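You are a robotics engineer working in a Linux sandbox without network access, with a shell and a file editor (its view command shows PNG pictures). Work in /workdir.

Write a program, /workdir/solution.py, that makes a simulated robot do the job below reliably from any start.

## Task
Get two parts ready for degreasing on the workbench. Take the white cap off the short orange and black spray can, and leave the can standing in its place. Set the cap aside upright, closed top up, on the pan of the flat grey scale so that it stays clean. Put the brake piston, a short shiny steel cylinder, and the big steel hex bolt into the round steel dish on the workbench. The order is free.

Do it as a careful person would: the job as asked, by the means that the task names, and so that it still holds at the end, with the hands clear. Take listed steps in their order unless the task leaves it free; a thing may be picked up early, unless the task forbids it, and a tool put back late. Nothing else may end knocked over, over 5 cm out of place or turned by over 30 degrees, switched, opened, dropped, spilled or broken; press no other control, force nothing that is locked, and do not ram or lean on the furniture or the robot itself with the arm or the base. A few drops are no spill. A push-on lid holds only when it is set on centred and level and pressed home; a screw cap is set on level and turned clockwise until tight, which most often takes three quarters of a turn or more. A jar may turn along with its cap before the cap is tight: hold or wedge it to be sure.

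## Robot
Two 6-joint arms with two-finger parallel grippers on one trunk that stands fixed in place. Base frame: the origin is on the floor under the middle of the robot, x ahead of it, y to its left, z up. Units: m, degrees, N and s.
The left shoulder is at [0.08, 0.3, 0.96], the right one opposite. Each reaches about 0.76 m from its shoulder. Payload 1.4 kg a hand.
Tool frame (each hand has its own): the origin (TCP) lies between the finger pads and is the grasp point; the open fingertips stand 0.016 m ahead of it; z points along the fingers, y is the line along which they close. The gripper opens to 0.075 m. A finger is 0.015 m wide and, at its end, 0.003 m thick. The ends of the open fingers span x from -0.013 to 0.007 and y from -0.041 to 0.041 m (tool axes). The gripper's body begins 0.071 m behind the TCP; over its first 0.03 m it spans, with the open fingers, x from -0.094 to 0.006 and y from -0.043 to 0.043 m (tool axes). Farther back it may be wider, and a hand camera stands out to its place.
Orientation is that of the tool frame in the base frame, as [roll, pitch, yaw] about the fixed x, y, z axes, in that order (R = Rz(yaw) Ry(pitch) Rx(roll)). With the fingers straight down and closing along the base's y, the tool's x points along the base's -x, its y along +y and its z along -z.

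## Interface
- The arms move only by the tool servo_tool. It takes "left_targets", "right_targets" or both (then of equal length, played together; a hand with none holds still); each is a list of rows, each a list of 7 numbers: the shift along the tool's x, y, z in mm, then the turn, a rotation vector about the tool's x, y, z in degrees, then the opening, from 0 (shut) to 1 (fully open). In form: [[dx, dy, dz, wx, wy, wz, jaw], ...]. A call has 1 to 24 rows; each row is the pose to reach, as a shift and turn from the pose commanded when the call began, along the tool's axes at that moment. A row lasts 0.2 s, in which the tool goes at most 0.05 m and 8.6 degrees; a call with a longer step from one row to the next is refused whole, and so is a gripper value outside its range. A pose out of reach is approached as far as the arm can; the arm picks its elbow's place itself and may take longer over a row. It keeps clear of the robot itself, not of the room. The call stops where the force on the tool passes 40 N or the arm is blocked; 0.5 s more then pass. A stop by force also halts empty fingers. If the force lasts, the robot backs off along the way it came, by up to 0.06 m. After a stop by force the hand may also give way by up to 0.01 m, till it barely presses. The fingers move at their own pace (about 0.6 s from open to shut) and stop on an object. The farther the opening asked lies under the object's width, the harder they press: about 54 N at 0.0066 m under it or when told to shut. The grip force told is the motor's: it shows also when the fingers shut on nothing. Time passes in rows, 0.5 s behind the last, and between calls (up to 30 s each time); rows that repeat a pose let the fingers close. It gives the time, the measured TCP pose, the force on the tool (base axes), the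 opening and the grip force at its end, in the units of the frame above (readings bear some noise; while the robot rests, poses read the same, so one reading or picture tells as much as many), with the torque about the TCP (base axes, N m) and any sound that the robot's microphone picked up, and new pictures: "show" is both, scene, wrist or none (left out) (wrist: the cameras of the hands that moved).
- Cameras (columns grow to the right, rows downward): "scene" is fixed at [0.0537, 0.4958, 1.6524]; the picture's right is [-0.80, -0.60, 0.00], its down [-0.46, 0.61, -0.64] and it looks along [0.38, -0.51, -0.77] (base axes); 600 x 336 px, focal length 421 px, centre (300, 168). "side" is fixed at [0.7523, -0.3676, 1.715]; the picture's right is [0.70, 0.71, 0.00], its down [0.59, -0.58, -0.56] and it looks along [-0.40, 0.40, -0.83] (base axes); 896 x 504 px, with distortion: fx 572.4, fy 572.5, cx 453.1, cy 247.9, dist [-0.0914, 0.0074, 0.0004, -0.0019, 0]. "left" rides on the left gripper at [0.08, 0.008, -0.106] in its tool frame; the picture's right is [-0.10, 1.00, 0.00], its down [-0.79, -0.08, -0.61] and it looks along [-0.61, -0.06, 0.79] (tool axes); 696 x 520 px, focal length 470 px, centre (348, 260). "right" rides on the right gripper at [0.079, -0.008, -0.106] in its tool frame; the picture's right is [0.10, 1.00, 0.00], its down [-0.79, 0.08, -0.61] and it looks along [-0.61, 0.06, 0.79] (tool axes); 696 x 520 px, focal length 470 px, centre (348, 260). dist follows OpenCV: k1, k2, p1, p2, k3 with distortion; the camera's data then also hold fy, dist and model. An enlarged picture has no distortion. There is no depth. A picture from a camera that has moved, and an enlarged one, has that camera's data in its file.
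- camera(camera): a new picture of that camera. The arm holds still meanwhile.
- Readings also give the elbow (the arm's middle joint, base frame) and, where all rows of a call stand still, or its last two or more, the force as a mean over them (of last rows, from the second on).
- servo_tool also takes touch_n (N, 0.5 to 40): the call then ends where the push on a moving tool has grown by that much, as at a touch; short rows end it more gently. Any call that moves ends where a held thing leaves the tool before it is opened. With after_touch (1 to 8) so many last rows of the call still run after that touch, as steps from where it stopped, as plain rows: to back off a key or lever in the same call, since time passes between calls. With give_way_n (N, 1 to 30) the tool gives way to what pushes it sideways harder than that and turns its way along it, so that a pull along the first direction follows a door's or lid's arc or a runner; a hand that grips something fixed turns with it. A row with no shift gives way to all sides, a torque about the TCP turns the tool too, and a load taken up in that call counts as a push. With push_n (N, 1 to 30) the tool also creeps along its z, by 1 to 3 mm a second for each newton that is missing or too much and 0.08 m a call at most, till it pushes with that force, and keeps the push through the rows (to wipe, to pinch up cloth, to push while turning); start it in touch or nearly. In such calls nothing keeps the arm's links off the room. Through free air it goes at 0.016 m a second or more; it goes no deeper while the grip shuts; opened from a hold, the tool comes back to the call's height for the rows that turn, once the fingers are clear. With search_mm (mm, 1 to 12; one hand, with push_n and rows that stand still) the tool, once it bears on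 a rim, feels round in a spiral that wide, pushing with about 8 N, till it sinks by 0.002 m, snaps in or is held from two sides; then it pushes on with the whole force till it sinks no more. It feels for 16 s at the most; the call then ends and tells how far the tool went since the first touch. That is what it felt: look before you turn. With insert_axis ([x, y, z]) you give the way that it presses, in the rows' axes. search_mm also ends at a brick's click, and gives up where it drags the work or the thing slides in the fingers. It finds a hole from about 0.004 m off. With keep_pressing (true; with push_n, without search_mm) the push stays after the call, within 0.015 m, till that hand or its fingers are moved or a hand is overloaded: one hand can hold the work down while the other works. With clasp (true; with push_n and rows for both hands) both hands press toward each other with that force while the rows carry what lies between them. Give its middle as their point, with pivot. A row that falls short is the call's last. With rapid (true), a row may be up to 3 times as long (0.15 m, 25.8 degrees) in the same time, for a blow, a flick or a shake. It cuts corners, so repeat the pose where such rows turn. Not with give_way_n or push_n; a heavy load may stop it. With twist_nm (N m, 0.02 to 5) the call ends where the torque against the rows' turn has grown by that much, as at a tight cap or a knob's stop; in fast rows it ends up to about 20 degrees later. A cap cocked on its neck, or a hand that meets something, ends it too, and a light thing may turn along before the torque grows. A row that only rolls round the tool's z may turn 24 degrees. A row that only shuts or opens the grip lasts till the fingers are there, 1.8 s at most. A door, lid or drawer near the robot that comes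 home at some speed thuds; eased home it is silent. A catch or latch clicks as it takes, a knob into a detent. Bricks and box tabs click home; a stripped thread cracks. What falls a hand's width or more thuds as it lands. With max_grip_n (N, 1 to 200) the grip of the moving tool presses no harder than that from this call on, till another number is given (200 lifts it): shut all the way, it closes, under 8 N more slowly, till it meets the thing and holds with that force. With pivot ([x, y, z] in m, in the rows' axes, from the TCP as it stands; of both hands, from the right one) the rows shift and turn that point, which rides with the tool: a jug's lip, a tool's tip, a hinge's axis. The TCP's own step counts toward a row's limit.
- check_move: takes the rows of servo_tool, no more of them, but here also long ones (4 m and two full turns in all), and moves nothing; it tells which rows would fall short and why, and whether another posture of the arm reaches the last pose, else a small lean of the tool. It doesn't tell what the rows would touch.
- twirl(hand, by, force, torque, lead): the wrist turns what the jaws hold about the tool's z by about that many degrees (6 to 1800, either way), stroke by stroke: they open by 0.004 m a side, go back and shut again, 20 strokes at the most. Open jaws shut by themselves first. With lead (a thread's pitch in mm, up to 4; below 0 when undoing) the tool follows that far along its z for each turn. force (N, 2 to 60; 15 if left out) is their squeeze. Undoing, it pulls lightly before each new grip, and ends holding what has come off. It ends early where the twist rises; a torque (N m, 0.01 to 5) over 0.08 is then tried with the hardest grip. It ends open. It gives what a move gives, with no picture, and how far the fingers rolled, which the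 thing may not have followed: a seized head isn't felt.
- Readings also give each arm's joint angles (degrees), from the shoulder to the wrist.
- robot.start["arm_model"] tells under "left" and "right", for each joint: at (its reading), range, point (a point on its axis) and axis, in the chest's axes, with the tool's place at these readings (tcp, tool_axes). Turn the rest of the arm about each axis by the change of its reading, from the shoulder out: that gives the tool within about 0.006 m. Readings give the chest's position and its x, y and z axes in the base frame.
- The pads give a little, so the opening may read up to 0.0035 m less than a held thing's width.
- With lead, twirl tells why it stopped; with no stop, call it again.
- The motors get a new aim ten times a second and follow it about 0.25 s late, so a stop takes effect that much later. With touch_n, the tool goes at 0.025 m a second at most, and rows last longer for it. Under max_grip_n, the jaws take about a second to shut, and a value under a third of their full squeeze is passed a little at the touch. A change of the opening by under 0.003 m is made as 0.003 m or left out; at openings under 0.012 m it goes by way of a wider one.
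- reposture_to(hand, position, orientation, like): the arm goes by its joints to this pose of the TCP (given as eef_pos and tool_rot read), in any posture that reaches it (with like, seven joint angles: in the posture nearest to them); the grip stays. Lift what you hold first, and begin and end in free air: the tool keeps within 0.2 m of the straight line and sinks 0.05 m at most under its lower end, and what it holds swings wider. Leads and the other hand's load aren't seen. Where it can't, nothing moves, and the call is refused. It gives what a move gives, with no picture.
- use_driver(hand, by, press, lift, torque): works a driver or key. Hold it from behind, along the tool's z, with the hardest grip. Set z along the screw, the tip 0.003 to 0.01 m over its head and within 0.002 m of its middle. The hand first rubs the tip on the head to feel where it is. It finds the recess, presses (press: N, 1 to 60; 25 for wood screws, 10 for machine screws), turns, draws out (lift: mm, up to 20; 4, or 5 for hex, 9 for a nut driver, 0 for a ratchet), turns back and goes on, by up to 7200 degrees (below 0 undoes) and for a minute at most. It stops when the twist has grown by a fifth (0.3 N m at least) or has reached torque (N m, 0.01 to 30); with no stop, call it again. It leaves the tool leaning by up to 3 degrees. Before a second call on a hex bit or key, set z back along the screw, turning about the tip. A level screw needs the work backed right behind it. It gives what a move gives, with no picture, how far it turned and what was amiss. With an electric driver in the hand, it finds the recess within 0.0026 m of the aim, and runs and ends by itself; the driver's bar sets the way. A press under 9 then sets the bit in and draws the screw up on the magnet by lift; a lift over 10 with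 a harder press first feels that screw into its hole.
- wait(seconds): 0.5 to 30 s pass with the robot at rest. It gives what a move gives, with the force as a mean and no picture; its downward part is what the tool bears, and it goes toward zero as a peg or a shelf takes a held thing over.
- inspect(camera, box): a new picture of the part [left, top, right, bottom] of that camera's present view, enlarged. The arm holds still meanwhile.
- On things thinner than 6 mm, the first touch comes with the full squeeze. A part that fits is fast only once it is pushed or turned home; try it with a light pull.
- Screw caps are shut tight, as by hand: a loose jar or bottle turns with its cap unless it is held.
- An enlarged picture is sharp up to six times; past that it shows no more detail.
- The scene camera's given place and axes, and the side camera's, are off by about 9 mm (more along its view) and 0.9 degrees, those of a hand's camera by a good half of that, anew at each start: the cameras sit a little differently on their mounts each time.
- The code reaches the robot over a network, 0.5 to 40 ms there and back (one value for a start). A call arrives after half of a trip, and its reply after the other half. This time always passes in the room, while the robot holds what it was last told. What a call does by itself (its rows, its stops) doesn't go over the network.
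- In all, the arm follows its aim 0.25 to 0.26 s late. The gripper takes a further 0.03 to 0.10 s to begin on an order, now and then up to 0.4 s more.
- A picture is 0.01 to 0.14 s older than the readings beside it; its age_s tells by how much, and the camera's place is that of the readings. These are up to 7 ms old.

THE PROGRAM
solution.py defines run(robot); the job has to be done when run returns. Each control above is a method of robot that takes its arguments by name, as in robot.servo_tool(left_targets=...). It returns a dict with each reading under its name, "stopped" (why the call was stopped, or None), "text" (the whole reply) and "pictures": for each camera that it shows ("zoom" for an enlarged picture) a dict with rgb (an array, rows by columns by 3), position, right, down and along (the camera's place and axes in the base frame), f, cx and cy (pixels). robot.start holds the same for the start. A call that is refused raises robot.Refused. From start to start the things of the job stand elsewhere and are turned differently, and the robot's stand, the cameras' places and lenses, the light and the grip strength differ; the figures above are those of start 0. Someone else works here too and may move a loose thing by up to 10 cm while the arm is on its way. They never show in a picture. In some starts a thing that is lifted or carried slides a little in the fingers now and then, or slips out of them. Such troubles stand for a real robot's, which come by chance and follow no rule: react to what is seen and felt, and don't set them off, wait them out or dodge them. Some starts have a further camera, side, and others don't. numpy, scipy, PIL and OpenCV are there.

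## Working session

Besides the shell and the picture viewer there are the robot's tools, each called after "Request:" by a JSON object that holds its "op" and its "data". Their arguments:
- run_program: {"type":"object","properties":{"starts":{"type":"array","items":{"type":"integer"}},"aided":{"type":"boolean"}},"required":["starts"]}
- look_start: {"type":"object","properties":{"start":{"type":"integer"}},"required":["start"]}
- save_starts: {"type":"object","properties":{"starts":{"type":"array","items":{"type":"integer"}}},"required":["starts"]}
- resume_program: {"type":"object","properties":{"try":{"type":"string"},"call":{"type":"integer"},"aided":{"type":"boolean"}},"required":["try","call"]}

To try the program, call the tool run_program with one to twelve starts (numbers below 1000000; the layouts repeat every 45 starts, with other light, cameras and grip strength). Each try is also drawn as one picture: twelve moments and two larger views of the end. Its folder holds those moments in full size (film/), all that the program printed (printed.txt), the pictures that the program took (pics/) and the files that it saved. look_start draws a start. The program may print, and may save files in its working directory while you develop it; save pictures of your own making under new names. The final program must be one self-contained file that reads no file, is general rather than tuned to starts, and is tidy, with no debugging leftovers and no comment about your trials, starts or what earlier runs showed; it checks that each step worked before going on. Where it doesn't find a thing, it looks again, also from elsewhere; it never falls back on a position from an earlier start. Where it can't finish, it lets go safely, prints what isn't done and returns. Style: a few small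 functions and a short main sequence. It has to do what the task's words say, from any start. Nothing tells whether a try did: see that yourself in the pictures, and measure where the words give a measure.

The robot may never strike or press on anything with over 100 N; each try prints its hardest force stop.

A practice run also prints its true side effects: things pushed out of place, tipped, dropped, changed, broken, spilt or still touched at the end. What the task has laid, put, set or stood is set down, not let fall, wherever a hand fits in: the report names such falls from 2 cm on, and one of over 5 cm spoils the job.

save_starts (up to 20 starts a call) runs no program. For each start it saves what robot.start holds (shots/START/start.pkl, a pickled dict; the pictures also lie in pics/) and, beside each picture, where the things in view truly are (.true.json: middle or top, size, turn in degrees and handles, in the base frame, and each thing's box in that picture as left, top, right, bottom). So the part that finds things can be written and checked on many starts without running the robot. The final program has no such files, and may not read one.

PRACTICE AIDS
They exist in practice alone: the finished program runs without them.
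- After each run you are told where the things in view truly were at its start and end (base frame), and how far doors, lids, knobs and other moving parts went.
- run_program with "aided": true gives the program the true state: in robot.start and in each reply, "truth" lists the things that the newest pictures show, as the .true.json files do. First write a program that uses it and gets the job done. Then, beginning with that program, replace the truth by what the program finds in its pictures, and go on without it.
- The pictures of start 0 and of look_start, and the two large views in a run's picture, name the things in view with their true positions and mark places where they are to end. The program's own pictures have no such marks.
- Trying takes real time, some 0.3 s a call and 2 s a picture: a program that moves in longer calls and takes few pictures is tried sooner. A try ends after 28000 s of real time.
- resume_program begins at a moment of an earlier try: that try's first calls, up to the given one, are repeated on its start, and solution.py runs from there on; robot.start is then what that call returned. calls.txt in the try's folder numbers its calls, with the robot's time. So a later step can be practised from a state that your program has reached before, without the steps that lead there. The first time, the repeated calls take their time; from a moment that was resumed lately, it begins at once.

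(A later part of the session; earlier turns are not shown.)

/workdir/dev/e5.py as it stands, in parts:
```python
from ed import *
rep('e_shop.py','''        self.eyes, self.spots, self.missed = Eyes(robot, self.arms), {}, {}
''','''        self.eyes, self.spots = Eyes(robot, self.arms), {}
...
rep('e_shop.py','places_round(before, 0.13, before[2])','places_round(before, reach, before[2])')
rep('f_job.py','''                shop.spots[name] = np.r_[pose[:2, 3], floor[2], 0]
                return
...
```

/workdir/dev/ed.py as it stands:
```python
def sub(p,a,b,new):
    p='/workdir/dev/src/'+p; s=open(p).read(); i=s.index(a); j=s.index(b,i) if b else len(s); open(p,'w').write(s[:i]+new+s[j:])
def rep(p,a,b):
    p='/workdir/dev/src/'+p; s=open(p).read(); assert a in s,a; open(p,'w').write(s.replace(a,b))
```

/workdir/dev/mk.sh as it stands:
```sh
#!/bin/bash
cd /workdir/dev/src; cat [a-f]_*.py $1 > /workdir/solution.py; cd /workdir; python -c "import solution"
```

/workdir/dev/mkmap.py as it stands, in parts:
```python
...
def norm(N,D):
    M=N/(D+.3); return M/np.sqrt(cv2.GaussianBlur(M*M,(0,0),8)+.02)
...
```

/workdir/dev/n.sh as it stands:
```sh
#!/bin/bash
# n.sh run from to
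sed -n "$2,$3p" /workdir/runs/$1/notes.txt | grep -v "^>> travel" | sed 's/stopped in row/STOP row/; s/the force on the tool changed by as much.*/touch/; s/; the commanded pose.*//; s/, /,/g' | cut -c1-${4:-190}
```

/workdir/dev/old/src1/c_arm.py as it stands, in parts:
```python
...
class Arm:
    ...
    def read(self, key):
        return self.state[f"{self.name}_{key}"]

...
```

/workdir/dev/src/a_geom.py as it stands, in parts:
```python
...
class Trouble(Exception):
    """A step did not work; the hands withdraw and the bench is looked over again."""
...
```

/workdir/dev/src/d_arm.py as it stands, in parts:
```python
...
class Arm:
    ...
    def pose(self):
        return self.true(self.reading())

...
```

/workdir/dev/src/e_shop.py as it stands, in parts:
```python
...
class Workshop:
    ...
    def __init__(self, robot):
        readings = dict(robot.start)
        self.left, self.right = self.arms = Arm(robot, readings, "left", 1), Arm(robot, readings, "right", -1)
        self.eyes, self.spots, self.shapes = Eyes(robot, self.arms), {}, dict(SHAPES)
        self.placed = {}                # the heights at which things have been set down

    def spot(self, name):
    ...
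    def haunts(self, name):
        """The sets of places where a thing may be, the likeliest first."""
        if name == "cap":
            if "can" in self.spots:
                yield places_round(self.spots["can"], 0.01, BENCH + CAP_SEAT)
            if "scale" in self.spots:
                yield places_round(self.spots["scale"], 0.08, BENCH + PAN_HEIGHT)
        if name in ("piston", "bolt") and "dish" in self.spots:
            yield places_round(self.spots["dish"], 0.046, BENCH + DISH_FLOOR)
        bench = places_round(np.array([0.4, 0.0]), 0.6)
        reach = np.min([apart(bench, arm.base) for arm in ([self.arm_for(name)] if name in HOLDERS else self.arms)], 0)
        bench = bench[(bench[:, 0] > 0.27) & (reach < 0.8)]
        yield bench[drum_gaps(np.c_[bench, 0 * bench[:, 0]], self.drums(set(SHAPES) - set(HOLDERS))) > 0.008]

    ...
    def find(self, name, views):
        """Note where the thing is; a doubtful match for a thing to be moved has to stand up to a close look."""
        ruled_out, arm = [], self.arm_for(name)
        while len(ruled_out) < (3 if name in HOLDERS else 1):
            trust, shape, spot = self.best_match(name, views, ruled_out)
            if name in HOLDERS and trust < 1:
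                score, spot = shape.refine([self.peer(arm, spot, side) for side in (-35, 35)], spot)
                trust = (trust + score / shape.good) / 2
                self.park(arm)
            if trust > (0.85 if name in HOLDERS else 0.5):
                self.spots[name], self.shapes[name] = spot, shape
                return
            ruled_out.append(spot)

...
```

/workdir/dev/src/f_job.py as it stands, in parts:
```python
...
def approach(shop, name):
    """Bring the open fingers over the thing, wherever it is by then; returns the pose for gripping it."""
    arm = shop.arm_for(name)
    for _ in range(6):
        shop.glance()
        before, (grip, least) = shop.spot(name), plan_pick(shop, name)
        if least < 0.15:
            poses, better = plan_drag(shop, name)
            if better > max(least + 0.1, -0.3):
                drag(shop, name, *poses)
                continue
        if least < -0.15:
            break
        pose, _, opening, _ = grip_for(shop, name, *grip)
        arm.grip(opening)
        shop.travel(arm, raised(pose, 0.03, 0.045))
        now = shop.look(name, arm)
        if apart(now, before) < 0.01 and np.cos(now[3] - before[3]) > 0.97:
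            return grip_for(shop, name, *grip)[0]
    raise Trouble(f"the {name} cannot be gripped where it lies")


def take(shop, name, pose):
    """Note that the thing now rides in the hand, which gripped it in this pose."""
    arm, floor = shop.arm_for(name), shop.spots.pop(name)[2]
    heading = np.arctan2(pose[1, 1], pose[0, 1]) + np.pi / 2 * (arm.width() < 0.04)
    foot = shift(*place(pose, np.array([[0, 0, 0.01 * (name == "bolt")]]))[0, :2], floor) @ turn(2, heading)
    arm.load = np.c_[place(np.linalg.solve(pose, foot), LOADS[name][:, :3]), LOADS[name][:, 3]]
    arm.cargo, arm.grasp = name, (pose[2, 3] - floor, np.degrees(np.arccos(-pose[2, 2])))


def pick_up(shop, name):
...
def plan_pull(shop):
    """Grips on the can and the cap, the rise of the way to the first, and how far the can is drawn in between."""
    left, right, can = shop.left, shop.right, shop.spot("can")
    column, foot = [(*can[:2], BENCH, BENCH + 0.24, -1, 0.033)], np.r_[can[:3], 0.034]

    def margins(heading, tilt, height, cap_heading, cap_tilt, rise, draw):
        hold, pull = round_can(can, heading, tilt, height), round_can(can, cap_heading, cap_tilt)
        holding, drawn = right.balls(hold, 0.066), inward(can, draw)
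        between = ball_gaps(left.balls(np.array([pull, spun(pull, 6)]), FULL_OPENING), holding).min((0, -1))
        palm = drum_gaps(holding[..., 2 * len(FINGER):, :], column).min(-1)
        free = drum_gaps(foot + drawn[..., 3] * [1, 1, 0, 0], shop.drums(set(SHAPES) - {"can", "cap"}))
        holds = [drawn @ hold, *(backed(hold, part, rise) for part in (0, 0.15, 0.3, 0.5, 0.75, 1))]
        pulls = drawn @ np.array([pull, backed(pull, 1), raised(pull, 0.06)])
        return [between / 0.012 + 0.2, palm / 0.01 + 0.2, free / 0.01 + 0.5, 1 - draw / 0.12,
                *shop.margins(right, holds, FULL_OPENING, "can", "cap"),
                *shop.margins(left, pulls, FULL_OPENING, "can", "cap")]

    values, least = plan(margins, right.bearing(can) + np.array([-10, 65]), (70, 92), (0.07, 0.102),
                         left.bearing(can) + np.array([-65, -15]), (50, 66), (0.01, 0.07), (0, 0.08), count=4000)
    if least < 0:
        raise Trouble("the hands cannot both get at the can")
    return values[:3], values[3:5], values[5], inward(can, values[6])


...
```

```bash
cd /workdir/dev; grep -n "plan_pull\|>> fetch\|TROUBLE" ../runs/044_start107/notes.txt | cut -c1-260; ./n.sh 044_start107 300 360 200
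```

```text
67:>> fetch  piston
105:>> fetch  bolt
149:!! TROUBLE in fetch the right hand was stopped: stopped in row 4 (right hand): the held thing left the tool; the commanded pose is now the measured one
203:>> fetch  bolt
243:>> fetch  cap
249:plan (plan_pull [40.2896, 88.6174, 0.102, -68.8581, 66.0, 0.01, 0.0792] [0.31, 3.1, 8.22, 0.34, 0.2, -0.01, 4.25, 0.33]) [178 10.3s]
250:!! TROUBLE in fetch the hands cannot both get at the can
291:>> fetch  cap
295:plan (plan_pull [39.0023, 88.5903, 0.102, -70.1425, 65.9958, 0.019, 0.08] [0.31, 3.1, 8.12, 0.33, 0.2, 0.01, 4.25, 0.28]) [214 9.3s]
refine (? (0.7337 [0.6821,0.113,0.8521,0.0]) moved [-3.9,0.2,2.1,0.0] sight 0.9833) [217 0.1s]
   #218 369.1 r 4 r [-0.2,0.6,28.6,0.1,-2.5,-0.8,1.0]  -> (0.6672 0.0855 0.9533) F (-11.1 -7.6 -0.2) w 0.0749  
refine (? (0.7761 [0.6816,0.1118,0.8528,0.0]) moved [-0.5,-1.3,0.7,0.0] sight 1.0) [219 0.1s]
   #220 370.6 r 4 r [3.3,-1.3,24.2,0.0,-1.6,0.2,1.0]  -> (0.6886 0.0992 0.9511) F (-8.8 -5.5 0.2) w 0.0749  
   #221 371.3 r 1 r [4.9,1.1,-1.3,0.1,0.6,0.5,1.0]  -> (0.6875 0.0999 0.9511) F (-0.4 -0.8 2.3) w 0.0749  
   #222 372.1 r 1 r [4.8,-0.1,-0.9,0.1,0.6,0.1,1.0]  -> (0.6865 0.0994 0.9468) F (0.7 0.0 1.9) w 0.0749  
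refine (? (0.6655 [0.6833,0.1145,0.8552,0.0]) moved [1.6,2.7,2.3,0.0] sight 1.0) [223 0.1s]
   #224 373.6 r 4 r [1.2,0.8,24.5,0.0,-1.5,-0.2,1.0]  -> (0.7043 0.1132 0.9244) F (8.1 4.8 -1.0) w 0.0749  
   #225 374.8 r 3 r [-18.4,1.7,-0.5,0.1,-1.8,-0.2,1.0]  -> (0.7055 0.1156 0.9493) F (7.9 4.8 -2.9) w 0.0749  
   #226 375.7 r 1 r [6.5,-0.4,-0.2,-0.2,0.9,0.1,1.0]  -> (0.705 0.1162 0.9456) F (1.8 0.9 1.6) w 0.0749  
   #227 376.4 r 1 r [2.8,-1.1,-0.4,-0.2,0.2,0.1,1.0]  -> (0.7042 0.1157 0.9466) F (-2.7 -2.1 0.8) w 0.0749  
   #228 377.2 r 1 r [3.7,-1.2,0.5,0.1,0.9,0.0,1.0]  -> (0.7041 0.1151 0.9397) F (3.0 2.2 -0.6) w 0.0749  
   #229 377.9 r 1 r [-3.2,-0.5,0.4,0.0,-0.5,-0.1,1.0]  -> (0.7062 0.116 0.9608) F (-2.3 -1.6 3.6) w 0.0749  
   #230 379.1 r 3 r [18.0,-0.7,-0.3,-0.0,1.4,0.1,1.0]  -> (0.7067 0.1177 0.9439) F (4.7 2.9 2.2) w 0.0749  
refine (? (0.5911 [0.684,0.1126,0.8595,0.0]) moved [0.7,-1.9,4.3,0.0] sight 0.8167) [231 0.1s]
   #232 380.3 r 2 r [-3.1,-2.9,-3.8,0.2,1.5,0.2,1.0]  -> (0.7043 0.1126 0.9337) F (5.4 2.9 -2.4) w 0.0749  
   #233 381.4 r 2 r [-13.5,0.1,-0.1,-0.2,-1.1,-0.1,1.0]  -> (0.7039 0.1125 0.9538) F (-3.7 -1.9 0.8) w 0.0749  
   #234 382.2 r 1 r [6.4,-0.9,2.5,0.2,-1.1,-0.1,1.0]  -> (0.7049 0.1127 0.9353) F (3.1 2.6 -0.2) w 0.0749  
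   #235 383.1 r 2 r [-11.8,0.3,-0.4,-0.1,-1.1,-0.2,1.0]  -> (0.7057 0.1127 0.9428) F (5.6 3.2 -1.4) w 0.0749  
   #236 383.9 r 1 r [-4.3,0.5,-0.2,0.0,-0.5,-0.1,1.0]  -> (0.7052 0.1127 0.9387) F (-1.1 -1.1 -0.4) w 0.0749  
   #237 384.8 r 2 r [-8.4,0.3,-0.3,-0.1,-0.9,-0.2,1.0]  -> (0.706 0.1131 0.9466) F (-4.8 -2.4 -1.1) w 0.0749  
   #238 386.0 r 2 r [0.0,0.0,0.0,0.0,0.0,0.0,0.0] {'max_grip_n': 200} -> (0.7057 0.1124 0.9478) F (-2.0 -1.3 0.3) w 0.0647  
      TRUE can [0.691,0.115,0.931] yaw -79.0 tilt 1
      TRUE cap [0.691,0.116,1.003] yaw -79.0 tilt 1
   #239 388.9 r 12 r [8.6,38.6,-69.5,0.0,0.0,-0.2,0.0]  -> (0.64 0.0929 0.9988) F (2.6 -0.2 -0.8) w 0.0647  
      TRUE can [0.621,0.088,0.932] yaw -81.0 tilt 3
      TRUE cap [0.617,0.086,1.004] yaw -81.0 tilt 3
   #240 391.3 r 9 r [51.4,12.8,-10.4,-1.3,9.7,1.0,0.0]  -> (0.6274 0.0914 0.946) F (2.1 -1.2 1.2) w 0.0647  
      TRUE can [0.623,0.095,0.932] yaw -81.0 tilt 3
      TRUE cap [0.625,0.098,1.004] yaw -81.0 tilt 3
   #241 392.4 r 3 r [-1.4,7.5,4.5,-1.5,-2.2,0.7,0.0]  -> (0.6248 0.0996 0.9449) F (-1.0 -3.2 3.8) w 0.0647  
      TRUE can [0.621,0.104,0.931] yaw -80.0 tilt 1
      TRUE cap [0.621,0.105,1.003] yaw -80.0 tilt 1
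>> hold_down right
   #242 393.4 r 2 r [12.9,-0.5,1.5,-0.0,-0.0,0.0,0.0]  -> (0.6251 0.1032 0.9435) F (-2.5 -4.8 6.1) w 0.065  
      TRUE can [0.621,0.108,0.931] yaw -79.0 tilt 0
      TRUE cap [0.621,0.108,1.003] yaw -79.0 tilt 0
   #243 394.3 r 2 r [11.6,-3.1,-1.4,0.5,1.3,-0.2,0.0]  -> (0.6252 0.1033 0.9431) F (0.1 -2.1 7.0) w 0.065  
   #244 395.9 r 2 r [11.2,-3.1,-1.6,0.6,1.8,-0.1,0.0]  -> (0.6268 0.102 0.9451) F (1.3 1.3 0.4) w 0.0647 STOP row 2 (right hand): the arm was blocked
   #245 397.0 r 3 r [13.3,-1.2,-2.1,0.2,2.7,-0.2,0.0]  -> (0.6271 0.1015 0.9446) F (-0.5 0.4 0.9) w 0.0647  (stops so far: 1)
>> close_in  left [-70.1425,65.9958]
   #246 401.6 l 20 r [-289.3,-229.5,150.2,58.7,-34.9,55.6,1.0]  -> (0.5874 0.167 1.0547) F (-6.3 0.1 -1.3) w 0.0749  (stops so far: 1)
refine (? (0.3477 [0.6165,0.0964,0.8488,0.0]) moved [9.3,-3.5,-1.2,0.0] sight 0.7333) [247 0.1s]
   #248 403.3 l 5 r [-1.9,6.5,35.3,0.7,-0.8,0.4,1.0]  -> (0.6046 0.1373 1.0459) F (-9.1 -0.2 -1.8) w 0.0749  (stops so far: 1)
   #249 404.0 l 1 r [3.1,1.9,0.3,-0.6,0.5,-0.2,1.0]  -> (0.6072 0.1379 1.0427) F (-3.5 0.1 -1.2) w 0.0749  (stops so far: 1)
refine (? (0.5495 [0.6124,0.1024,0.8488,0.0]) moved [-4.1,6.0,0.0,0.0] sight 0.75) [250 0.1s]
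   #251 405.3 l 3 r [2.9,-3.1,16.8,-0.4,0.1,-0.2,1.0]  -> (0.6116 0.1248 1.0305) F (-4.3 0.5 -1.6) w 0.0749  (stops so far: 1)
   #252 406.0 l 1 r [-3.1,-1.9,-0.7,0.2,-0.1,0.1,1.0]  -> (0.6108 0.1225 1.0307) F (2.2 0.3 -0.4) w 0.0749  (stops so far: 1)
refine (? (0.5245 [0.6143,0.1015,0.85,0.0]) moved [1.9,-0.9,1.1,0.0] sight 0.7833) [253 0.1s]
   #254 407.3 l 3 r [-3.8,0.3,19.7,0.2,-0.4,0.1,1.0]  -> (0.6158 0.1051 1.0329) F (-10.1 0.5 -3.1) w 0.0749  (stops so far: 1)
   #255 408.1 l 1 r [5.3,1.6,3.9,0.1,0.3,-0.4,1.0]  -> (0.6195 0.1042 1.0266) F (-10.9 2.1 -2.3) w 0.0749  (stops so far: 1)
   #256 408.8 l 1 r [0.1,-1.0,-0.5,-0.1,0.2,-0.1,1.0]  -> (0.6195 0.1041 1.027) F (0.2 1.0 1.4) w 0.0749  (stops so far: 1)
   #257 409.7 l 1 r [0.5,-1.0,-0.5,-0.1,0.2,-0.1,1.0]  -> (0.6194 0.1043 1.0223) F (2.5 -0.1 -1.1) w 0.0749  (stops so far: 1)
   #258 410.4 l 1 r [-3.9,-0.7,-2.1,0.2,-0.4,0.3,1.0]  -> (0.6188 0.1046 1.0219) F (6.6 -0.4 1.5) w 0.0749  (stops so far: 1)
   #259 411.2 l 1 r [-4.5,-0.2,-1.7,-0.1,-0.3,0.4,1.0]  -> (0.6175 0.1042 1.0226) F (-8.6 0.7 -4.1) w 0.0749  (stops so far: 1)
   #260 411.9 l 1 r [-3.8,1.1,-1.4,-0.2,-0.4,0.5,1.0]  -> (0.6193 0.1037 1.0262) F (-3.1 0.5 -2.2) w 0.0749  (stops so far: 1)
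refine (? (0.5221 [0.614,0.102,0.8505,0.0]) moved [-0.3,0.5,0.4,0.0] sight 0.7333) [261 0.1s]
   #262 412.8 l 1 r [-0.4,-0.7,-1.8,-0.0,0.2,-0.2,1.0]  -> (0.6179 0.1044 1.0295) F (8.4 -0.1 2.3) w 0.0749  (stops so far: 1)
   #263 414.2 l 2 r [0.0,0.0,0.0,0.0,0.0,0.0,0.0] {'max_grip_n': 45} -> (0.6184 0.105 1.029) F (5.5 -0.3 -0.1) w 0.064  (stops so far: 1)
>> work_off 
```

```bash
cd /workdir/dev; cat > t_far.py <<'E'
import glob,re,numpy as np
seen={}
for d in sorted(glob.glob('/workdir/runs/*')):
    try: L=open(d+'/notes.txt').read().split('\n')[:14]
    except Exception: continue
    s=int(d.split('start')[-1].split('_')[0]) if d.split('start')[-1].split('_')[0].isdigit() else None
    if s is None: continue
    T={}
    for l in L:
        m=re.match(r'\s+TRUE (can|piston|bolt|dish|scale) (\[.*?\])',l)
        if m and m[1] not in T: T[m[1]]=np.array(eval(m[2]))
    if 'can' in T and s not in seen: seen[s]=T
for k in range(30):
    row=[(s,T['can'][:2]) for s,T in seen.items() if s%45==k]
    print(k,' '.join('%d:(%.3f,%.3f) R%.3f L%.3f'%(s,*c,np.hypot(c[0]-.06,c[1]+.3),np.hypot(c[0]-.06,c[1]-.3)) for s,c in sorted(row,key=lambda r:r[0])))
E
python t_far.py
```

```text
0 0:(0.576,0.115) R0.662 L0.548 45:(0.576,0.115) R0.662 L0.548 90:(0.576,0.115) R0.662 L0.548
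1 1:(0.601,-0.002) R0.618 L0.620 46:(0.601,-0.002) R0.618 L0.620 91:(0.601,-0.002) R0.618 L0.620
2 2:(0.534,0.021) R0.572 L0.550 47:(0.534,0.021) R0.572 L0.550 92:(0.534,0.021) R0.572 L0.550
3 3:(0.600,-0.024) R0.606 L0.630 48:(0.600,-0.024) R0.606 L0.630 93:(0.600,-0.024) R0.606 L0.630
4 4:(0.487,0.115) R0.595 L0.465 49:(0.487,0.115) R0.595 L0.465 94:(0.487,0.115) R0.595 L0.465
5 5:(0.452,0.100) R0.560 L0.440 50:(0.452,0.100) R0.560 L0.440 95:(0.452,0.100) R0.560 L0.440
6 6:(0.479,0.067) R0.557 L0.479 51:(0.479,0.067) R0.557 L0.479 96:(0.479,0.067) R0.557 L0.479
7 7:(0.474,0.077) R0.560 L0.470 52:(0.474,0.077) R0.560 L0.470 97:(0.474,0.077) R0.560 L0.470
8 8:(0.526,0.035) R0.574 L0.536 53:(0.526,0.035) R0.574 L0.536 98:(0.526,0.035) R0.574 L0.536
9 9:(0.466,0.049) R0.535 L0.477 54:(0.466,0.049) R0.535 L0.477 99:(0.466,0.049) R0.535 L0.477
10 10:(0.490,0.118) R0.600 L0.467 55:(0.490,0.118) R0.600 L0.467 100:(0.490,0.118) R0.600 L0.467
11 11:(0.423,-0.044) R0.444 L0.500 56:(0.423,-0.044) R0.444 L0.500 101:(0.423,-0.044) R0.444 L0.500
12 12:(0.538,-0.069) R0.531 L0.604 57:(0.538,-0.069) R0.531 L0.604 102:(0.538,-0.069) R0.531 L0.604
13 13:(0.554,0.058) R0.610 L0.550 58:(0.554,0.058) R0.610 L0.550 103:(0.554,0.058) R0.610 L0.550
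14 14:(0.441,-0.065) R0.448 L0.528 59:(0.441,-0.065) R0.448 L0.528 104:(0.441,-0.065) R0.448 L0.528
15 15:(0.554,0.055) R0.608 L0.551 60:(0.554,0.055) R0.608 L0.551 105:(0.554,0.055) R0.608 L0.551
16 16:(0.586,0.044) R0.628 L0.585 61:(0.586,0.044) R0.628 L0.585 106:(0.586,0.044) R0.628 L0.585
17 17:(0.693,0.114) R0.756 L0.660 62:(0.693,0.114) R0.756 L0.660 107:(0.693,0.114) R0.756 L0.660
18 18:(0.471,0.056) R0.544 L0.478 63:(0.471,0.056) R0.544 L0.478 108:(0.471,0.056) R0.544 L0.478
19 19:(0.553,0.008) R0.581 L0.573 64:(0.553,0.008) R0.581 L0.573
20 20:(0.531,0.102) R0.619 L0.511 65:(0.531,0.102) R0.619 L0.511
21 21:(0.499,0.047) R0.560 L0.507 66:(0.499,0.047) R0.560 L0.507
22 22:(0.598,0.056) R0.645 L0.591 67:(0.598,0.056) R0.645 L0.591
23 23:(0.559,0.097) R0.638 L0.539 68:(0.559,0.097) R0.638 L0.539
24 24:(0.574,-0.023) R0.584 L0.607
25 25:(0.540,0.056) R0.598 L0.538 70:(0.540,0.056) R0.598 L0.538
26 26:(0.437,0.041) R0.508 L0.457 71:(0.437,0.041) R0.508 L0.457
27 27:(0.478,-0.038) R0.493 L0.538
28 28:(0.649,0.025) R0.673 L0.650 73:(0.649,0.025) R0.673 L0.650
29 29:(0.532,0.229) R0.709 L0.477 74:(0.532,0.229) R0.709 L0.477
```

```bash
cd /workdir/dev; cp -r src old/src7; cat > t_peers.py <<'E'
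import glob,re,numpy as np
for d in sorted(glob.glob('/workdir/runs/0[34]*')):
    try: L=open(d+'/notes.txt').read().split('\n')
    except Exception: continue
    T={}; S=[]; dish=None
    for i,l in enumerate(L):
        m=re.match(r'\s+TRUE (cap|piston|bolt|dish) (\[.*?\])',l)
        if m: T[m[1]]=np.array(eval(m[2]))
        m=re.match(r'search \((.*?) (\d+) \(([-\d.]+) (\[[^\]]*\])',l)
        if m: S.append((m[1],float(m[3]),np.array(eval(m[4]))))
        m=re.match(r'>> peer\s+\w+ (\[.*?\]) -35',l)
        if m:
            sp=np.array(eval(m[1])); sc=[s for s in S if np.allclose(s[2],sp,atol=2e-4)]
            for l2 in L[i:i+20]:
                m2=re.match(r'refine \((\w+) \(([-\d.]+) (\[[^\]]*\])',l2)
                if m2: break
            if not m2 or not sc: continue
            n=m2[1].replace('Topp','piston'); p=np.array(eval(m2[3]))
            if n in T: print(d.split('/')[-1],m2[1],'z%.3f'%sp[2],'survey %.2f close %.2f'%(sc[-1][1],float(m2[2])),'TRUE' if np.linalg.norm(T[n][:2]-p[:2])<.025 else 'no %.0f'%(1000*np.linalg.norm(T[n][:2]-p[:2])))
E
python t_peers.py | sort -k2,2 -k8,8 -k7,7n
```

```text
036_start27 Topp z0.864 survey 0.24 close 0.15 no 207
036_start48 Topp z0.864 survey 0.27 close 0.18 no 338
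036_start14 Topp z0.864 survey 0.30 close 0.22 no 350
036_start53 Topp z0.864 survey 0.33 close 0.27 no 200
044_start104 bolt z0.850 survey 0.21 close 0.37 TRUE
044_start104 bolt z0.850 survey 0.35 close 0.43 TRUE
043_start104 bolt z0.850 survey 0.30 close 0.46 TRUE
044_start107 bolt z0.850 survey 0.34 close 0.48 TRUE
044_start107 bolt z0.850 survey 0.33 close 0.53 TRUE
040_start71 bolt z0.850 survey 0.20 close 0.01 no 312
043_start104 bolt z0.850 survey 0.27 close 0.03 no 388
040_start71 bolt z0.850 survey 0.24 close 0.05 no 416
040_start71 bolt z0.850 survey 0.21 close 0.06 no 415
040_start71 bolt z0.850 survey 0.22 close 0.06 no 393
043_start104 bolt z0.850 survey 0.34 close 0.06 no 369
036_start48 bolt z0.864 survey 0.19 close 0.11 no 192
040_start71 bolt z0.850 survey 0.23 close 0.11 no 390
040_start71 bolt z0.864 survey 0.19 close 0.12 no 338
044_start104 bolt z0.864 survey 0.28 close 0.12 no 194
044_start104 bolt z0.864 survey 0.29 close 0.12 no 211
043_start104 bolt z0.850 survey 0.25 close 0.13 no 257
036_start14 bolt z0.864 survey 0.19 close 0.14 no 210
040_start71 bolt z0.864 survey 0.20 close 0.15 no 381
040_start71 bolt z0.864 survey 0.21 close 0.15 no 393
040_start71 bolt z0.850 survey 0.21 close 0.16 no 357
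040_start71 bolt z0.864 survey 0.19 close 0.16 no 372
040_start71 bolt z0.864 survey 0.21 close 0.16 no 346
044_start104 bolt z0.850 survey 0.20 close 0.16 no 194
036_start27 bolt z0.864 survey 0.18 close 0.17 no 208
040_start71 bolt z0.850 survey 0.25 close 0.17 no 359
040_start71 bolt z0.864 survey 0.19 close 0.17 no 406
040_start71 bolt z0.864 survey 0.21 close 0.17 no 347
040_start71 bolt z0.850 survey 0.19 close 0.18 no 358
040_start71 bolt z0.864 survey 0.20 close 0.18 no 349
040_start71 bolt z0.864 survey 0.18 close 0.19 no 407
040_start71 bolt z0.864 survey 0.24 close 0.19 no 341
036_start53 bolt z0.864 survey 0.22 close 0.20 no 284
043_start104 bolt z0.850 survey 0.31 close 0.20 no 256
044_start104 bolt z0.864 survey 0.20 close 0.20 no 236
040_start71 bolt z0.850 survey 0.22 close 0.22 no 207
040_start71 bolt z0.864 survey 0.20 close 0.22 no 406
040_start71 bolt z0.864 survey 0.22 close 0.22 no 399
040_start71 bolt z0.864 survey 0.23 close 0.23 no 398
040_start71 bolt z0.864 survey 0.24 close 0.23 no 400
040_start71 bolt z0.864 survey 0.21 close 0.29 no 346
044_start104 bolt z0.864 survey 0.26 close 0.29 no 185
```

```bash
cd /workdir/dev; cat > e6.py <<'E'
from ed import *
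rep('e_shop.py','''        self.placed = {}                # the heights at which things have been set down
''','''        self.lifted = set()             # the things that have been in a hand
        self.placed = {}                # the heights at which they have been set down
''')
rep('e_shop.py','''        if name in ("piston", "bolt") and "dish" in self.spots:
''','''        elif name in self.lifted and "dish" in self.spots:
''')
rep('e_shop.py','''for side in (-35, 35)], spot)
                trust = (trust + score / shape.good) / 2
''','''for side in (-35, 35)], spot, reach=0.01)
                trust = (trust + 2 * score / shape.good) / 3
''')
rep('f_job.py','''    arm.cargo, arm.grasp = name, (pose[2, 3] - floor, np.degrees(np.arccos(-pose[2, 2])))
''','''    arm.cargo, arm.grasp = name, (pose[2, 3] - floor, np.degrees(np.arccos(-pose[2, 2])))
    shop.lifted.add(name)
''')
rep('f_job.py','''    if least < 0:
        raise Trouble("the hands cannot both''','''    if least < -0.15:
        raise Trouble("the hands cannot both''')
E
python e6.py; ./mk.sh z_dev.py
```

```text
(no output)
```

Request:
{"op": "run_program", "data": {"starts": [104,107,109,110,111,112], "aided": true}}

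```text
start 104: the program ran to its end; ended at 351 s after 242 calls; force stops 0; side effects: none; picture: runs/045_start104/film.png
truly, at the start (base frame, m): small capped brake cleaner can middle [0.441, -0.065, 0.931], turned 22.0 degrees; lid middle [0.441, -0.065, 1.003], turned 22.0 degrees; scale pan top [0.47, 0.2, 0.883], turned -90.0 degrees; brake piston middle [0.408, 0.025, 0.865], turned -178.0 degrees; steel parts dish middle [0.424, -0.305, 0.871], turned 128.0 degrees; M10 hex bolt middle [0.631, -0.271, 0.858], turned -11.0 degrees; scale tare key middle [0.37, 0.147, 0.879], slid to -0.0 (shut 0.0, open 0.002); parts scale middle [0.445, 0.2, 0.866], turned -90.0 degrees; sponge middle [0.63, -0.355, 0.866]; wire brush middle [0.725, -0.26, 0.87], turned -90.0 degrees; brake cleaner can middle [0.62, 0.215, 0.996], turned -90.0 degrees; brake disc middle [0.67, -0.52, 0.852], turned -90.0 degrees; left workbench drawer middle [0.625, 0.239, 0.724], slid to 0.0 (shut 0.0, open 0.685); copper paste tin middle [0.625, 0.11, 0.863], turned -90.0 degrees; spanner middle [0.68, -0.03, 0.854], turned -90.0 degrees; float bowl middle [0.8, -0.328, 0.867], turned -80.0 degrees
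truly, at the end (base frame, m): small capped brake cleaner can middle [0.441, -0.066, 0.931], turned 22.0 degrees; lid middle [0.465, 0.203, 0.906], turned 63.0 degrees; scale pan top [0.47, 0.2, 0.883], turned -90.0 degrees; brake piston middle [0.444, -0.335, 0.879], turned 152.0 degrees; steel parts dish middle [0.424, -0.305, 0.871], turned 128.0 degrees; M10 hex bolt middle [0.426, -0.288, 0.872], turned 8.0 degrees; scale tare key middle [0.37, 0.147, 0.879], slid to -0.0 (shut 0.0, open 0.002); parts scale middle [0.445, 0.2, 0.866], turned -90.0 degrees; brake cleaner can middle [0.62, 0.215, 0.996], turned -90.0 degrees; bench can spray button middle [0.62, 0.215, 1.153], slid to -0.0 (shut 0.0, open 0.003); sponge middle [0.63, -0.355, 0.866]
truly, parts that move: scale tare key slides from 0 (shut) to 2 (open) mm: -0 at the start, -0 to -0 on the way, -0 at the end; left workbench drawer slides from 0 (shut) to 685 (open) mm: 0 at the start, 0 to 0 on the way, 0 at the end; bench can spray button slides from 0 (shut) to 3 (open) mm: -0 at the start, -0 to -0 on the way, -0 at the end; middle workbench drawer slides from 0 (shut) to 685 (open) mm: 0 at the start, 0 to 0 on the way, 0 at the end; bath timer dial turns from 0 (shut) to 90 (open) degrees: 0 at the start, 0 to 0 on the way, 0 at the end; bronze bush slides from 0 (shut) to 26 (open) mm: 0 at the start, 0 to 0 on the way, 0 at the end

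start 107: the program ran to its end; ended at 562 s after 394 calls; force stops 0; side effects: none; picture: runs/045_start107/film.png
truly, at the start (base frame, m): small capped brake cleaner can middle [0.693, 0.114, 0.931], turned -78.0 degrees; lid middle [0.693, 0.114, 1.003], turned -78.0 degrees; scale pan top [0.62, 0.3, 0.883], turned -90.0 degrees; brake piston middle [0.555, 0.123, 0.865], turned -112.0 degrees; steel parts dish middle [0.528, -0.219, 0.871], turned 175.0 degrees; M10 hex bolt middle [0.721, -0.027, 0.858], turned -35.0 degrees; scale tare key middle [0.52, 0.247, 0.879], slid to -0.0 (shut 0.0, open 0.002); parts scale middle [0.595, 0.3, 0.866], turned -90.0 degrees; brake cleaner can middle [0.77, 0.315, 0.996], turned -90.0 degrees; copper paste tin middle [0.775, 0.21, 0.863], turned -90.0 degrees; sponge middle [0.78, -0.255, 0.866]; left workbench drawer middle [0.775, 0.339, 0.724], slid to 0.0 (shut 0.0, open 0.685); brake disc middle [0.82, -0.42, 0.852], turned -90.0 degrees
truly, at the end (base frame, m): small capped brake cleaner can middle [0.679, 0.11, 0.931], turned -75.0 degrees; lid middle [0.621, 0.305, 0.906], turned -90.0 degrees; scale pan top [0.62, 0.3, 0.883], turned -90.0 degrees; brake piston middle [0.554, -0.22, 0.879], turned -162.0 degrees; steel parts dish middle [0.528, -0.219, 0.871], turned 175.0 degrees; M10 hex bolt middle [0.51, -0.222, 0.872], turned 54.0 degrees; scale tare key middle [0.52, 0.247, 0.879], slid to -0.0 (shut 0.0, open 0.002); parts scale middle [0.595, 0.3, 0.866], turned -90.0 degrees
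truly, parts that move: scale tare key slides from 0 (shut) to 2 (open) mm: -0 at the start, -0 to -0 on the way, -0 at the end; left workbench drawer slides from 0 (shut) to 685 (open) mm: 0 at the start, 0 to 0 on the way, 0 at the end; bench can spray button slides from 0 (shut) to 3 (open) mm: -0 at the start, -0 to -0 on the way, -0 at the end; middle workbench drawer slides from 0 (shut) to 685 (open) mm: 0 at the start, 0 to 0 on the way, 0 at the end; right workbench drawer slides from 0 (shut) to 685 (open) mm: 0 at the start, 0 to 0 on the way, 0 at the end; bronze bush slides from 0 (shut) to 26 (open) mm: 0 at the start, 0 to 0 on the way, 0 at the end
Starting over: the right hand was stopped: stopped in row 3 (right hand): the held thing left the tool; the commanded pose is now the measured one
Starting over: the left hand was stopped: stopped in row 8 (left hand): the held thing left the tool; the commanded pose is now the measured one

start 109: the program ran to its end; ended at 305 s after 249 calls; force stops 0; side effects: none; picture: runs/045_start109/film.png
truly, at the start (base frame, m): small capped brake cleaner can middle [0.553, 0.008, 0.931], turned -38.0 degrees; lid middle [0.553, 0.008, 1.003], turned -38.0 degrees; scale pan top [0.47, 0.2, 0.883], turned -90.0 degrees; brake piston middle [0.426, 0.028, 0.865], turned -75.0 degrees; steel parts dish middle [0.414, -0.235, 0.871], turned 162.0 degrees; M10 hex bolt middle [0.57, -0.101, 0.858], turned 109.0 degrees; scale tare key middle [0.37, 0.147, 0.879], slid to -0.0 (shut 0.0, open 0.002); parts scale middle [0.445, 0.2, 0.866], turned -90.0 degrees; sponge middle [0.63, -0.355, 0.866]; wire brush middle [0.725, -0.26, 0.87], turned -90.0 degrees; brake cleaner can middle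 [0.62, 0.215, 0.996], turned -90.0 degrees; brake disc middle [0.67, -0.52, 0.852], turned -90.0 degrees; left workbench drawer middle [0.625, 0.239, 0.724], slid to 0.0 (shut 0.0, open 0.685); copper paste tin middle [0.625, 0.11, 0.863], turned -90.0 degrees; spanner middle [0.68, -0.03, 0.854], turned -90.0 degrees; float bowl middle [0.8, -0.328, 0.867], turned -80.0 degrees
truly, at the end (base frame, m): small capped brake cleaner can middle [0.554, 0.013, 0.931], turned -39.0 degrees; lid middle [0.468, 0.207, 0.906], turned -31.0 degrees; scale pan top [0.47, 0.2, 0.883], turned -90.0 degrees; brake piston middle [0.386, -0.231, 0.879], turned -122.0 degrees; steel parts dish middle [0.414, -0.235, 0.871], turned 162.0 degrees; M10 hex bolt middle [0.441, -0.235, 0.872], turned 77.0 degrees; scale tare key middle [0.37, 0.147, 0.879], slid to -0.0 (shut 0.0, open 0.002); parts scale middle [0.445, 0.2, 0.866], turned -90.0 degrees; brake cleaner can middle [0.62, 0.215, 0.996], turned -90.0 degrees; bench can spray button middle [0.62, 0.215, 1.153], slid to -0.0 (shut 0.0, open 0.003); sponge middle [0.63, -0.355, 0.866]
truly, parts that move: scale tare key slides from 0 (shut) to 2 (open) mm: -0 at the start, -0 to -0 on the way, -0 at the end; left workbench drawer slides from 0 (shut) to 685 (open) mm: 0 at the start, 0 to 0 on the way, 0 at the end; bench can spray button slides from 0 (shut) to 3 (open) mm: -0 at the start, -0 to -0 on the way, -0 at the end; middle workbench drawer slides from 0 (shut) to 685 (open) mm: 0 at the start, 0 to 0 on the way, 0 at the end; bronze bush slides from 0 (shut) to 26 (open) mm: 0 at the start, 0 to 0 on the way, 0 at the end
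Starting over: the fingers shut beside the piston

start 110: the program ran to its end; ended at 241 s after 215 calls; force stops 0; side effects: none; picture: runs/045_start110/film.png
truly, at the start (base frame, m): small capped brake cleaner can middle [0.531, 0.102, 0.931], turned -53.0 degrees; lid middle [0.531, 0.102, 1.003], turned -53.0 degrees; scale pan top [0.52, 0.3, 0.883], turned -90.0 degrees; brake piston middle [0.428, -0.115, 0.865], turned 38.0 degrees; steel parts dish middle [0.596, -0.086, 0.871], turned 87.0 degrees; M10 hex bolt middle [0.659, 0.04, 0.858], turned 138.0 degrees; scale tare key middle [0.42, 0.247, 0.879], slid to -0.0 (shut 0.0, open 0.002); parts scale middle [0.495, 0.3, 0.866], turned -90.0 degrees; sponge middle [0.68, -0.255, 0.866]; brake disc middle [0.72, -0.42, 0.852], turned -90.0 degrees; middle workbench drawer middle [0.675, -0.1, 0.724], slid to 0.0 (shut 0.0, open 0.685); brake cleaner can middle [0.67, 0.315, 0.996], turned -90.0 degrees; copper paste tin middle [0.675, 0.21, 0.863], turned -90.0 degrees; wire brush middle [0.775, -0.16, 0.87], turned -90.0 degrees; left workbench drawer middle [0.675, 0.339, 0.724], slid to 0.0 (shut 0.0, open 0.685)
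truly, at the end (base frame, m): small capped brake cleaner can middle [0.53, 0.1, 0.931], turned -53.0 degrees; lid middle [0.523, 0.295, 0.906], turned -30.0 degrees; scale pan top [0.52, 0.3, 0.883], turned -90.0 degrees; brake piston middle [0.565, -0.099, 0.879], turned 63.0 degrees; steel parts dish middle [0.596, -0.086, 0.871], turned 87.0 degrees; M10 hex bolt middle [0.623, -0.072, 0.872], turned -158.0 degrees; scale tare key middle [0.42, 0.247, 0.879], slid to -0.0 (shut 0.0, open 0.002); parts scale middle [0.495, 0.3, 0.866], turned -90.0 degrees
truly, parts that move: scale tare key slides from 0 (shut) to 2 (open) mm: -0 at the start, -0 to -0 on the way, -0 at the end; middle workbench drawer slides from 0 (shut) to 685 (open) mm: 0 at the start, 0 to 0 on the way, 0 at the end; left workbench drawer slides from 0 (shut) to 685 (open) mm: 0 at the start, 0 to 0 on the way, 0 at the end; bench can spray button slides from 0 (shut) to 3 (open) mm: -0 at the start, -0 to -0 on the way, -0 at the end; bronze bush slides from 0 (shut) to 26 (open) mm: 0 at the start, 0 to 0 on the way, 0 at the end

start 111: the program ran to its end; ended at 240 s after 210 calls; force stops 0; side effects: none; picture: runs/045_start111/film.png
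truly, at the start (base frame, m): small capped brake cleaner can middle [0.499, 0.047, 0.931], turned 86.0 degrees; lid middle [0.499, 0.047, 1.003], turned 86.0 degrees; scale pan top [0.47, 0.3, 0.883], turned -90.0 degrees; brake piston middle [0.4, -0.096, 0.865], turned 138.0 degrees; steel parts dish middle [0.41, -0.232, 0.871], turned 78.0 degrees; M10 hex bolt middle [0.611, -0.089, 0.858], turned -13.0 degrees; scale tare key middle [0.37, 0.247, 0.879], slid to -0.0 (shut 0.0, open 0.002); parts scale middle [0.445, 0.3, 0.866], turned -90.0 degrees; sponge middle [0.63, -0.255, 0.866]; brake disc middle [0.67, -0.42, 0.852], turned -90.0 degrees; copper paste tin middle [0.625, 0.21, 0.863], turned -90.0 degrees; brake cleaner can middle [0.62, 0.315, 0.996], turned -90.0 degrees; wire brush middle [0.725, -0.16, 0.87], turned -90.0 degrees; middle workbench drawer middle [0.625, -0.1, 0.724], slid to 0.0 (shut 0.0, open 0.685); left workbench drawer middle [0.625, 0.339, 0.724], slid to 0.0 (shut 0.0, open 0.685); measuring jug middle [0.63, -0.62, 0.922], turned -90.0 degrees
truly, at the end (base frame, m): small capped brake cleaner can middle [0.497, 0.046, 0.931], turned 85.0 degrees; lid middle [0.48, 0.306, 0.906], turned -132.0 degrees; scale pan top [0.47, 0.3, 0.883], turned -90.0 degrees; brake piston middle [0.382, -0.244, 0.879], turned 119.0 degrees; steel parts dish middle [0.41, -0.232, 0.871], turned 78.0 degrees; M10 hex bolt middle [0.424, -0.221, 0.872], turned -63.0 degrees; scale tare key middle [0.37, 0.247, 0.879], slid to -0.0 (shut 0.0, open 0.002); parts scale middle [0.445, 0.3, 0.866], turned -90.0 degrees; brake cleaner can middle [0.62, 0.315, 0.996], turned -90.0 degrees; bench can spray button middle [0.62, 0.315, 1.153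], slid to -0.0 (shut 0.0, open 0.003)
truly, parts that move: scale tare key slides from 0 (shut) to 2 (open) mm: -0 at the start, -0 to -0 on the way, -0 at the end; middle workbench drawer slides from 0 (shut) to 685 (open) mm: 0 at the start, 0 to 0 on the way, 0 at the end; left workbench drawer slides from 0 (shut) to 685 (open) mm: 0 at the start, 0 to 0 on the way, 0 at the end; bench can spray button slides from 0 (shut) to 3 (open) mm: -0 at the start, -0 to -0 on the way, -0 at the end; right workbench drawer slides from 0 (shut) to 685 (open) mm: 0 at the start, 0 to 0 on the way, 0 at the end

start 112: the program ran to its end; ended at 243 s after 211 calls; force stops 0; side effects: none; picture: runs/045_start112/film.png
truly, at the start (base frame, m): small capped brake cleaner can middle [0.598, 0.056, 0.931], turned 21.0 degrees; lid middle [0.598, 0.056, 1.003], turned 21.0 degrees; scale pan top [0.52, 0.25, 0.883], turned -90.0 degrees; brake piston middle [0.482, 0.035, 0.865], turned 69.0 degrees; steel parts dish middle [0.469, -0.194, 0.871], turned -75.0 degrees; M10 hex bolt middle [0.636, -0.224, 0.858], turned 171.0 degrees; scale tare key middle [0.42, 0.197, 0.879], slid to -0.0 (shut 0.0, open 0.002); parts scale middle [0.495, 0.25, 0.866], turned -90.0 degrees; sponge middle [0.68, -0.305, 0.866]; brake cleaner can middle [0.67, 0.265, 0.996], turned -90.0 degrees; copper paste tin middle [0.675, 0.16, 0.863], turned -90.0 degrees; left workbench drawer middle [0.675, 0.289, 0.724], slid to 0.0 (shut 0.0, open 0.685); middle workbench drawer middle [0.675, -0.15, 0.724], slid to 0.0 (shut 0.0, open 0.685); brake disc middle [0.72, -0.47, 0.852], turned -90.0 degrees
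truly, at the end (base frame, m): small capped brake cleaner can middle [0.599, 0.058, 0.931], turned 21.0 degrees; lid middle [0.518, 0.253, 0.906], turned 37.0 degrees; scale pan top [0.52, 0.25, 0.883], turned -90.0 degrees; brake piston middle [0.443, -0.215, 0.879], turned 82.0 degrees; steel parts dish middle [0.469, -0.194, 0.871], turned -75.0 degrees; M10 hex bolt middle [0.487, -0.184, 0.872], turned 134.0 degrees; scale tare key middle [0.42, 0.197, 0.879], slid to -0.0 (shut 0.0, open 0.002); parts scale middle [0.495, 0.25, 0.866], turned -90.0 degrees
truly, parts that move: scale tare key slides from 0 (shut) to 2 (open) mm: -0 at the start, -0 to -0 on the way, -0 at the end; left workbench drawer slides from 0 (shut) to 685 (open) mm: 0 at the start, 0 to 0 on the way, 0 at the end; middle workbench drawer slides from 0 (shut) to 685 (open) mm: 0 at the start, 0 to 0 on the way, 0 at the end; bench can spray button slides from 0 (shut) to 3 (open) mm: -0 at the start, -0 to -0 on the way, -0 at the end; bath timer dial turns from 0 (shut) to 90 (open) degrees: 0 at the start, 0 to 0 on the way, 0 at the end
```

```bash
cd /workdir/dev; python sm.py 045; grep -n "TROUBLE" ../runs/045_start107/notes.txt | cut -c1-150
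```

```text
045_start104 || S ca.63 ta.48 sc.79 di.84 sp.77 ti.88 caC.62 pi.80 bo.22 PEER peer0.7 PEER peer0.7 l.28 bo.22 PEER peer0.7 PEER peer0.7 l.40 | PISTON pick0.8 l.68 deli1.0 l.99 | BOLT pick0.1 drag0.8 DRAG l.34 l.46 pick0.9 l.43 deli1.1 l.46 | CAP pull0.8 deli1.0 l.46 || S ca.68 ta.50 sc.72 di.80 sp.74 ti.86 caC.23 caP.84 piD.78 boD.42 #242
045_start107 || S ca.65 ta.62 sc.65 di.80 sp.71 ti.85 caC.58 caP.19 ca.27 pi.84 bo.35 PEER peer0.6 PEER peer0.6 l.52 | PISTON pick0.5 l.76 L80 STOP L82 in fetch the right hand was stopped: stopped in row 3 (right hand): the held th L82 STOP || S ca.59 ta.66 sc.71 di.83 sp.68 ti.82 caC.63 piD.32 pi.77 bo.40 | PISTON pick0.6 l.61 deli1.0 l.70 | BOLT pick-1.0 drag0.4 DRAG l.60 l.58 pick0.6 l.29 deli0.9 l.16 LOOK:boD.40 | CAP pull0.0 L319 STOP L322 in work_off the left hand was stopped: stopped in row 8 (left hand): the held t L322 STOP || S ca.61 ta.70 sc.70 di.80 sp.69 ti.79 caC.57 caP.20 ca.29 piD.70 boD.45 | CAP pull0.2 deli1.0 l.45 || S ca.61 ta.59 sc.68 di.81 sp.67 ti.83 caC.25 caP.64 piD.73 boD.42 #394
045_start109 || S ca.63 ta.65 sc.76 di.83 sp.74 ti.88 caC.66 pi.72 bo.52 | PISTON pick0.9 l.59 L66 in fetch the fingers shut beside the piston || S ca.66 ta.59 sc.80 di.81 sp.79 ti.89 caC.70 pi.79 bo.51 | PISTON pick0.9 l.75 deli1.0 l.86 | BOLT pick0.5 l.59 deli0.8 l.15 LOOK:boD.35 | CAP pull0.8 deli1.0 l.38 || S ca.64 ta.59 sc.67 di.81 sp.74 ti.87 caC.22 caP.83 piD.80 boD.46 #249
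045_start110 || S ca.66 ta.65 sc.74 di.71 sp.75 ti.87 caC.62 pi.71 bo.53 | PISTON pick0.8 l.69 deli1.0 l.92 | BOLT pick0.1 drag0.1 l.56 deli0.7 l.20 | CAP pull0.6 deli1.0 l.56 || S ca.72 ta.59 sc.68 di.76 sp.74 ti.86 caC.30 caP.77 piD.63 boD.45 #215
045_start111 || S ca.63 ta.62 sc.74 di.82 sp.81 ti.87 caC.61 pi.71 bo.47 | PISTON pick0.9 l.63 deli1.1 l.83 | BOLT pick0.8 l.50 deli1.0 l.15 LOOK:boD.36 | CAP pull1.0 deli1.0 l.68 || S ca.67 ta.64 sc.69 di.82 sp.78 ti.88 caC.29 caP.80 piD.82 boD.44 #210
045_start112 || S ca.65 ta.71 sc.75 di.78 sp.71 ti.88 caC.67 pi.71 bo.46 | PISTON pick0.9 l.66 deli1.0 l.94 | BOLT pick0.6 l.59 deli1.1 l.14 LOOK:boD.43 | CAP pull0.7 deli1.0 l.59 || S ca.68 ta.63 sc.67 di.76 sp.75 ti.86 caC.14 caP.77 piD.86 boD.47 #211
82:!! TROUBLE in fetch the right hand was stopped: stopped in row 3 (right hand): the held thing left the tool; the commanded pose is now the measured
322:!! TROUBLE in work_off the left hand was stopped: stopped in row 8 (left hand): the held thing left the tool; the commanded pose is now the measur
```

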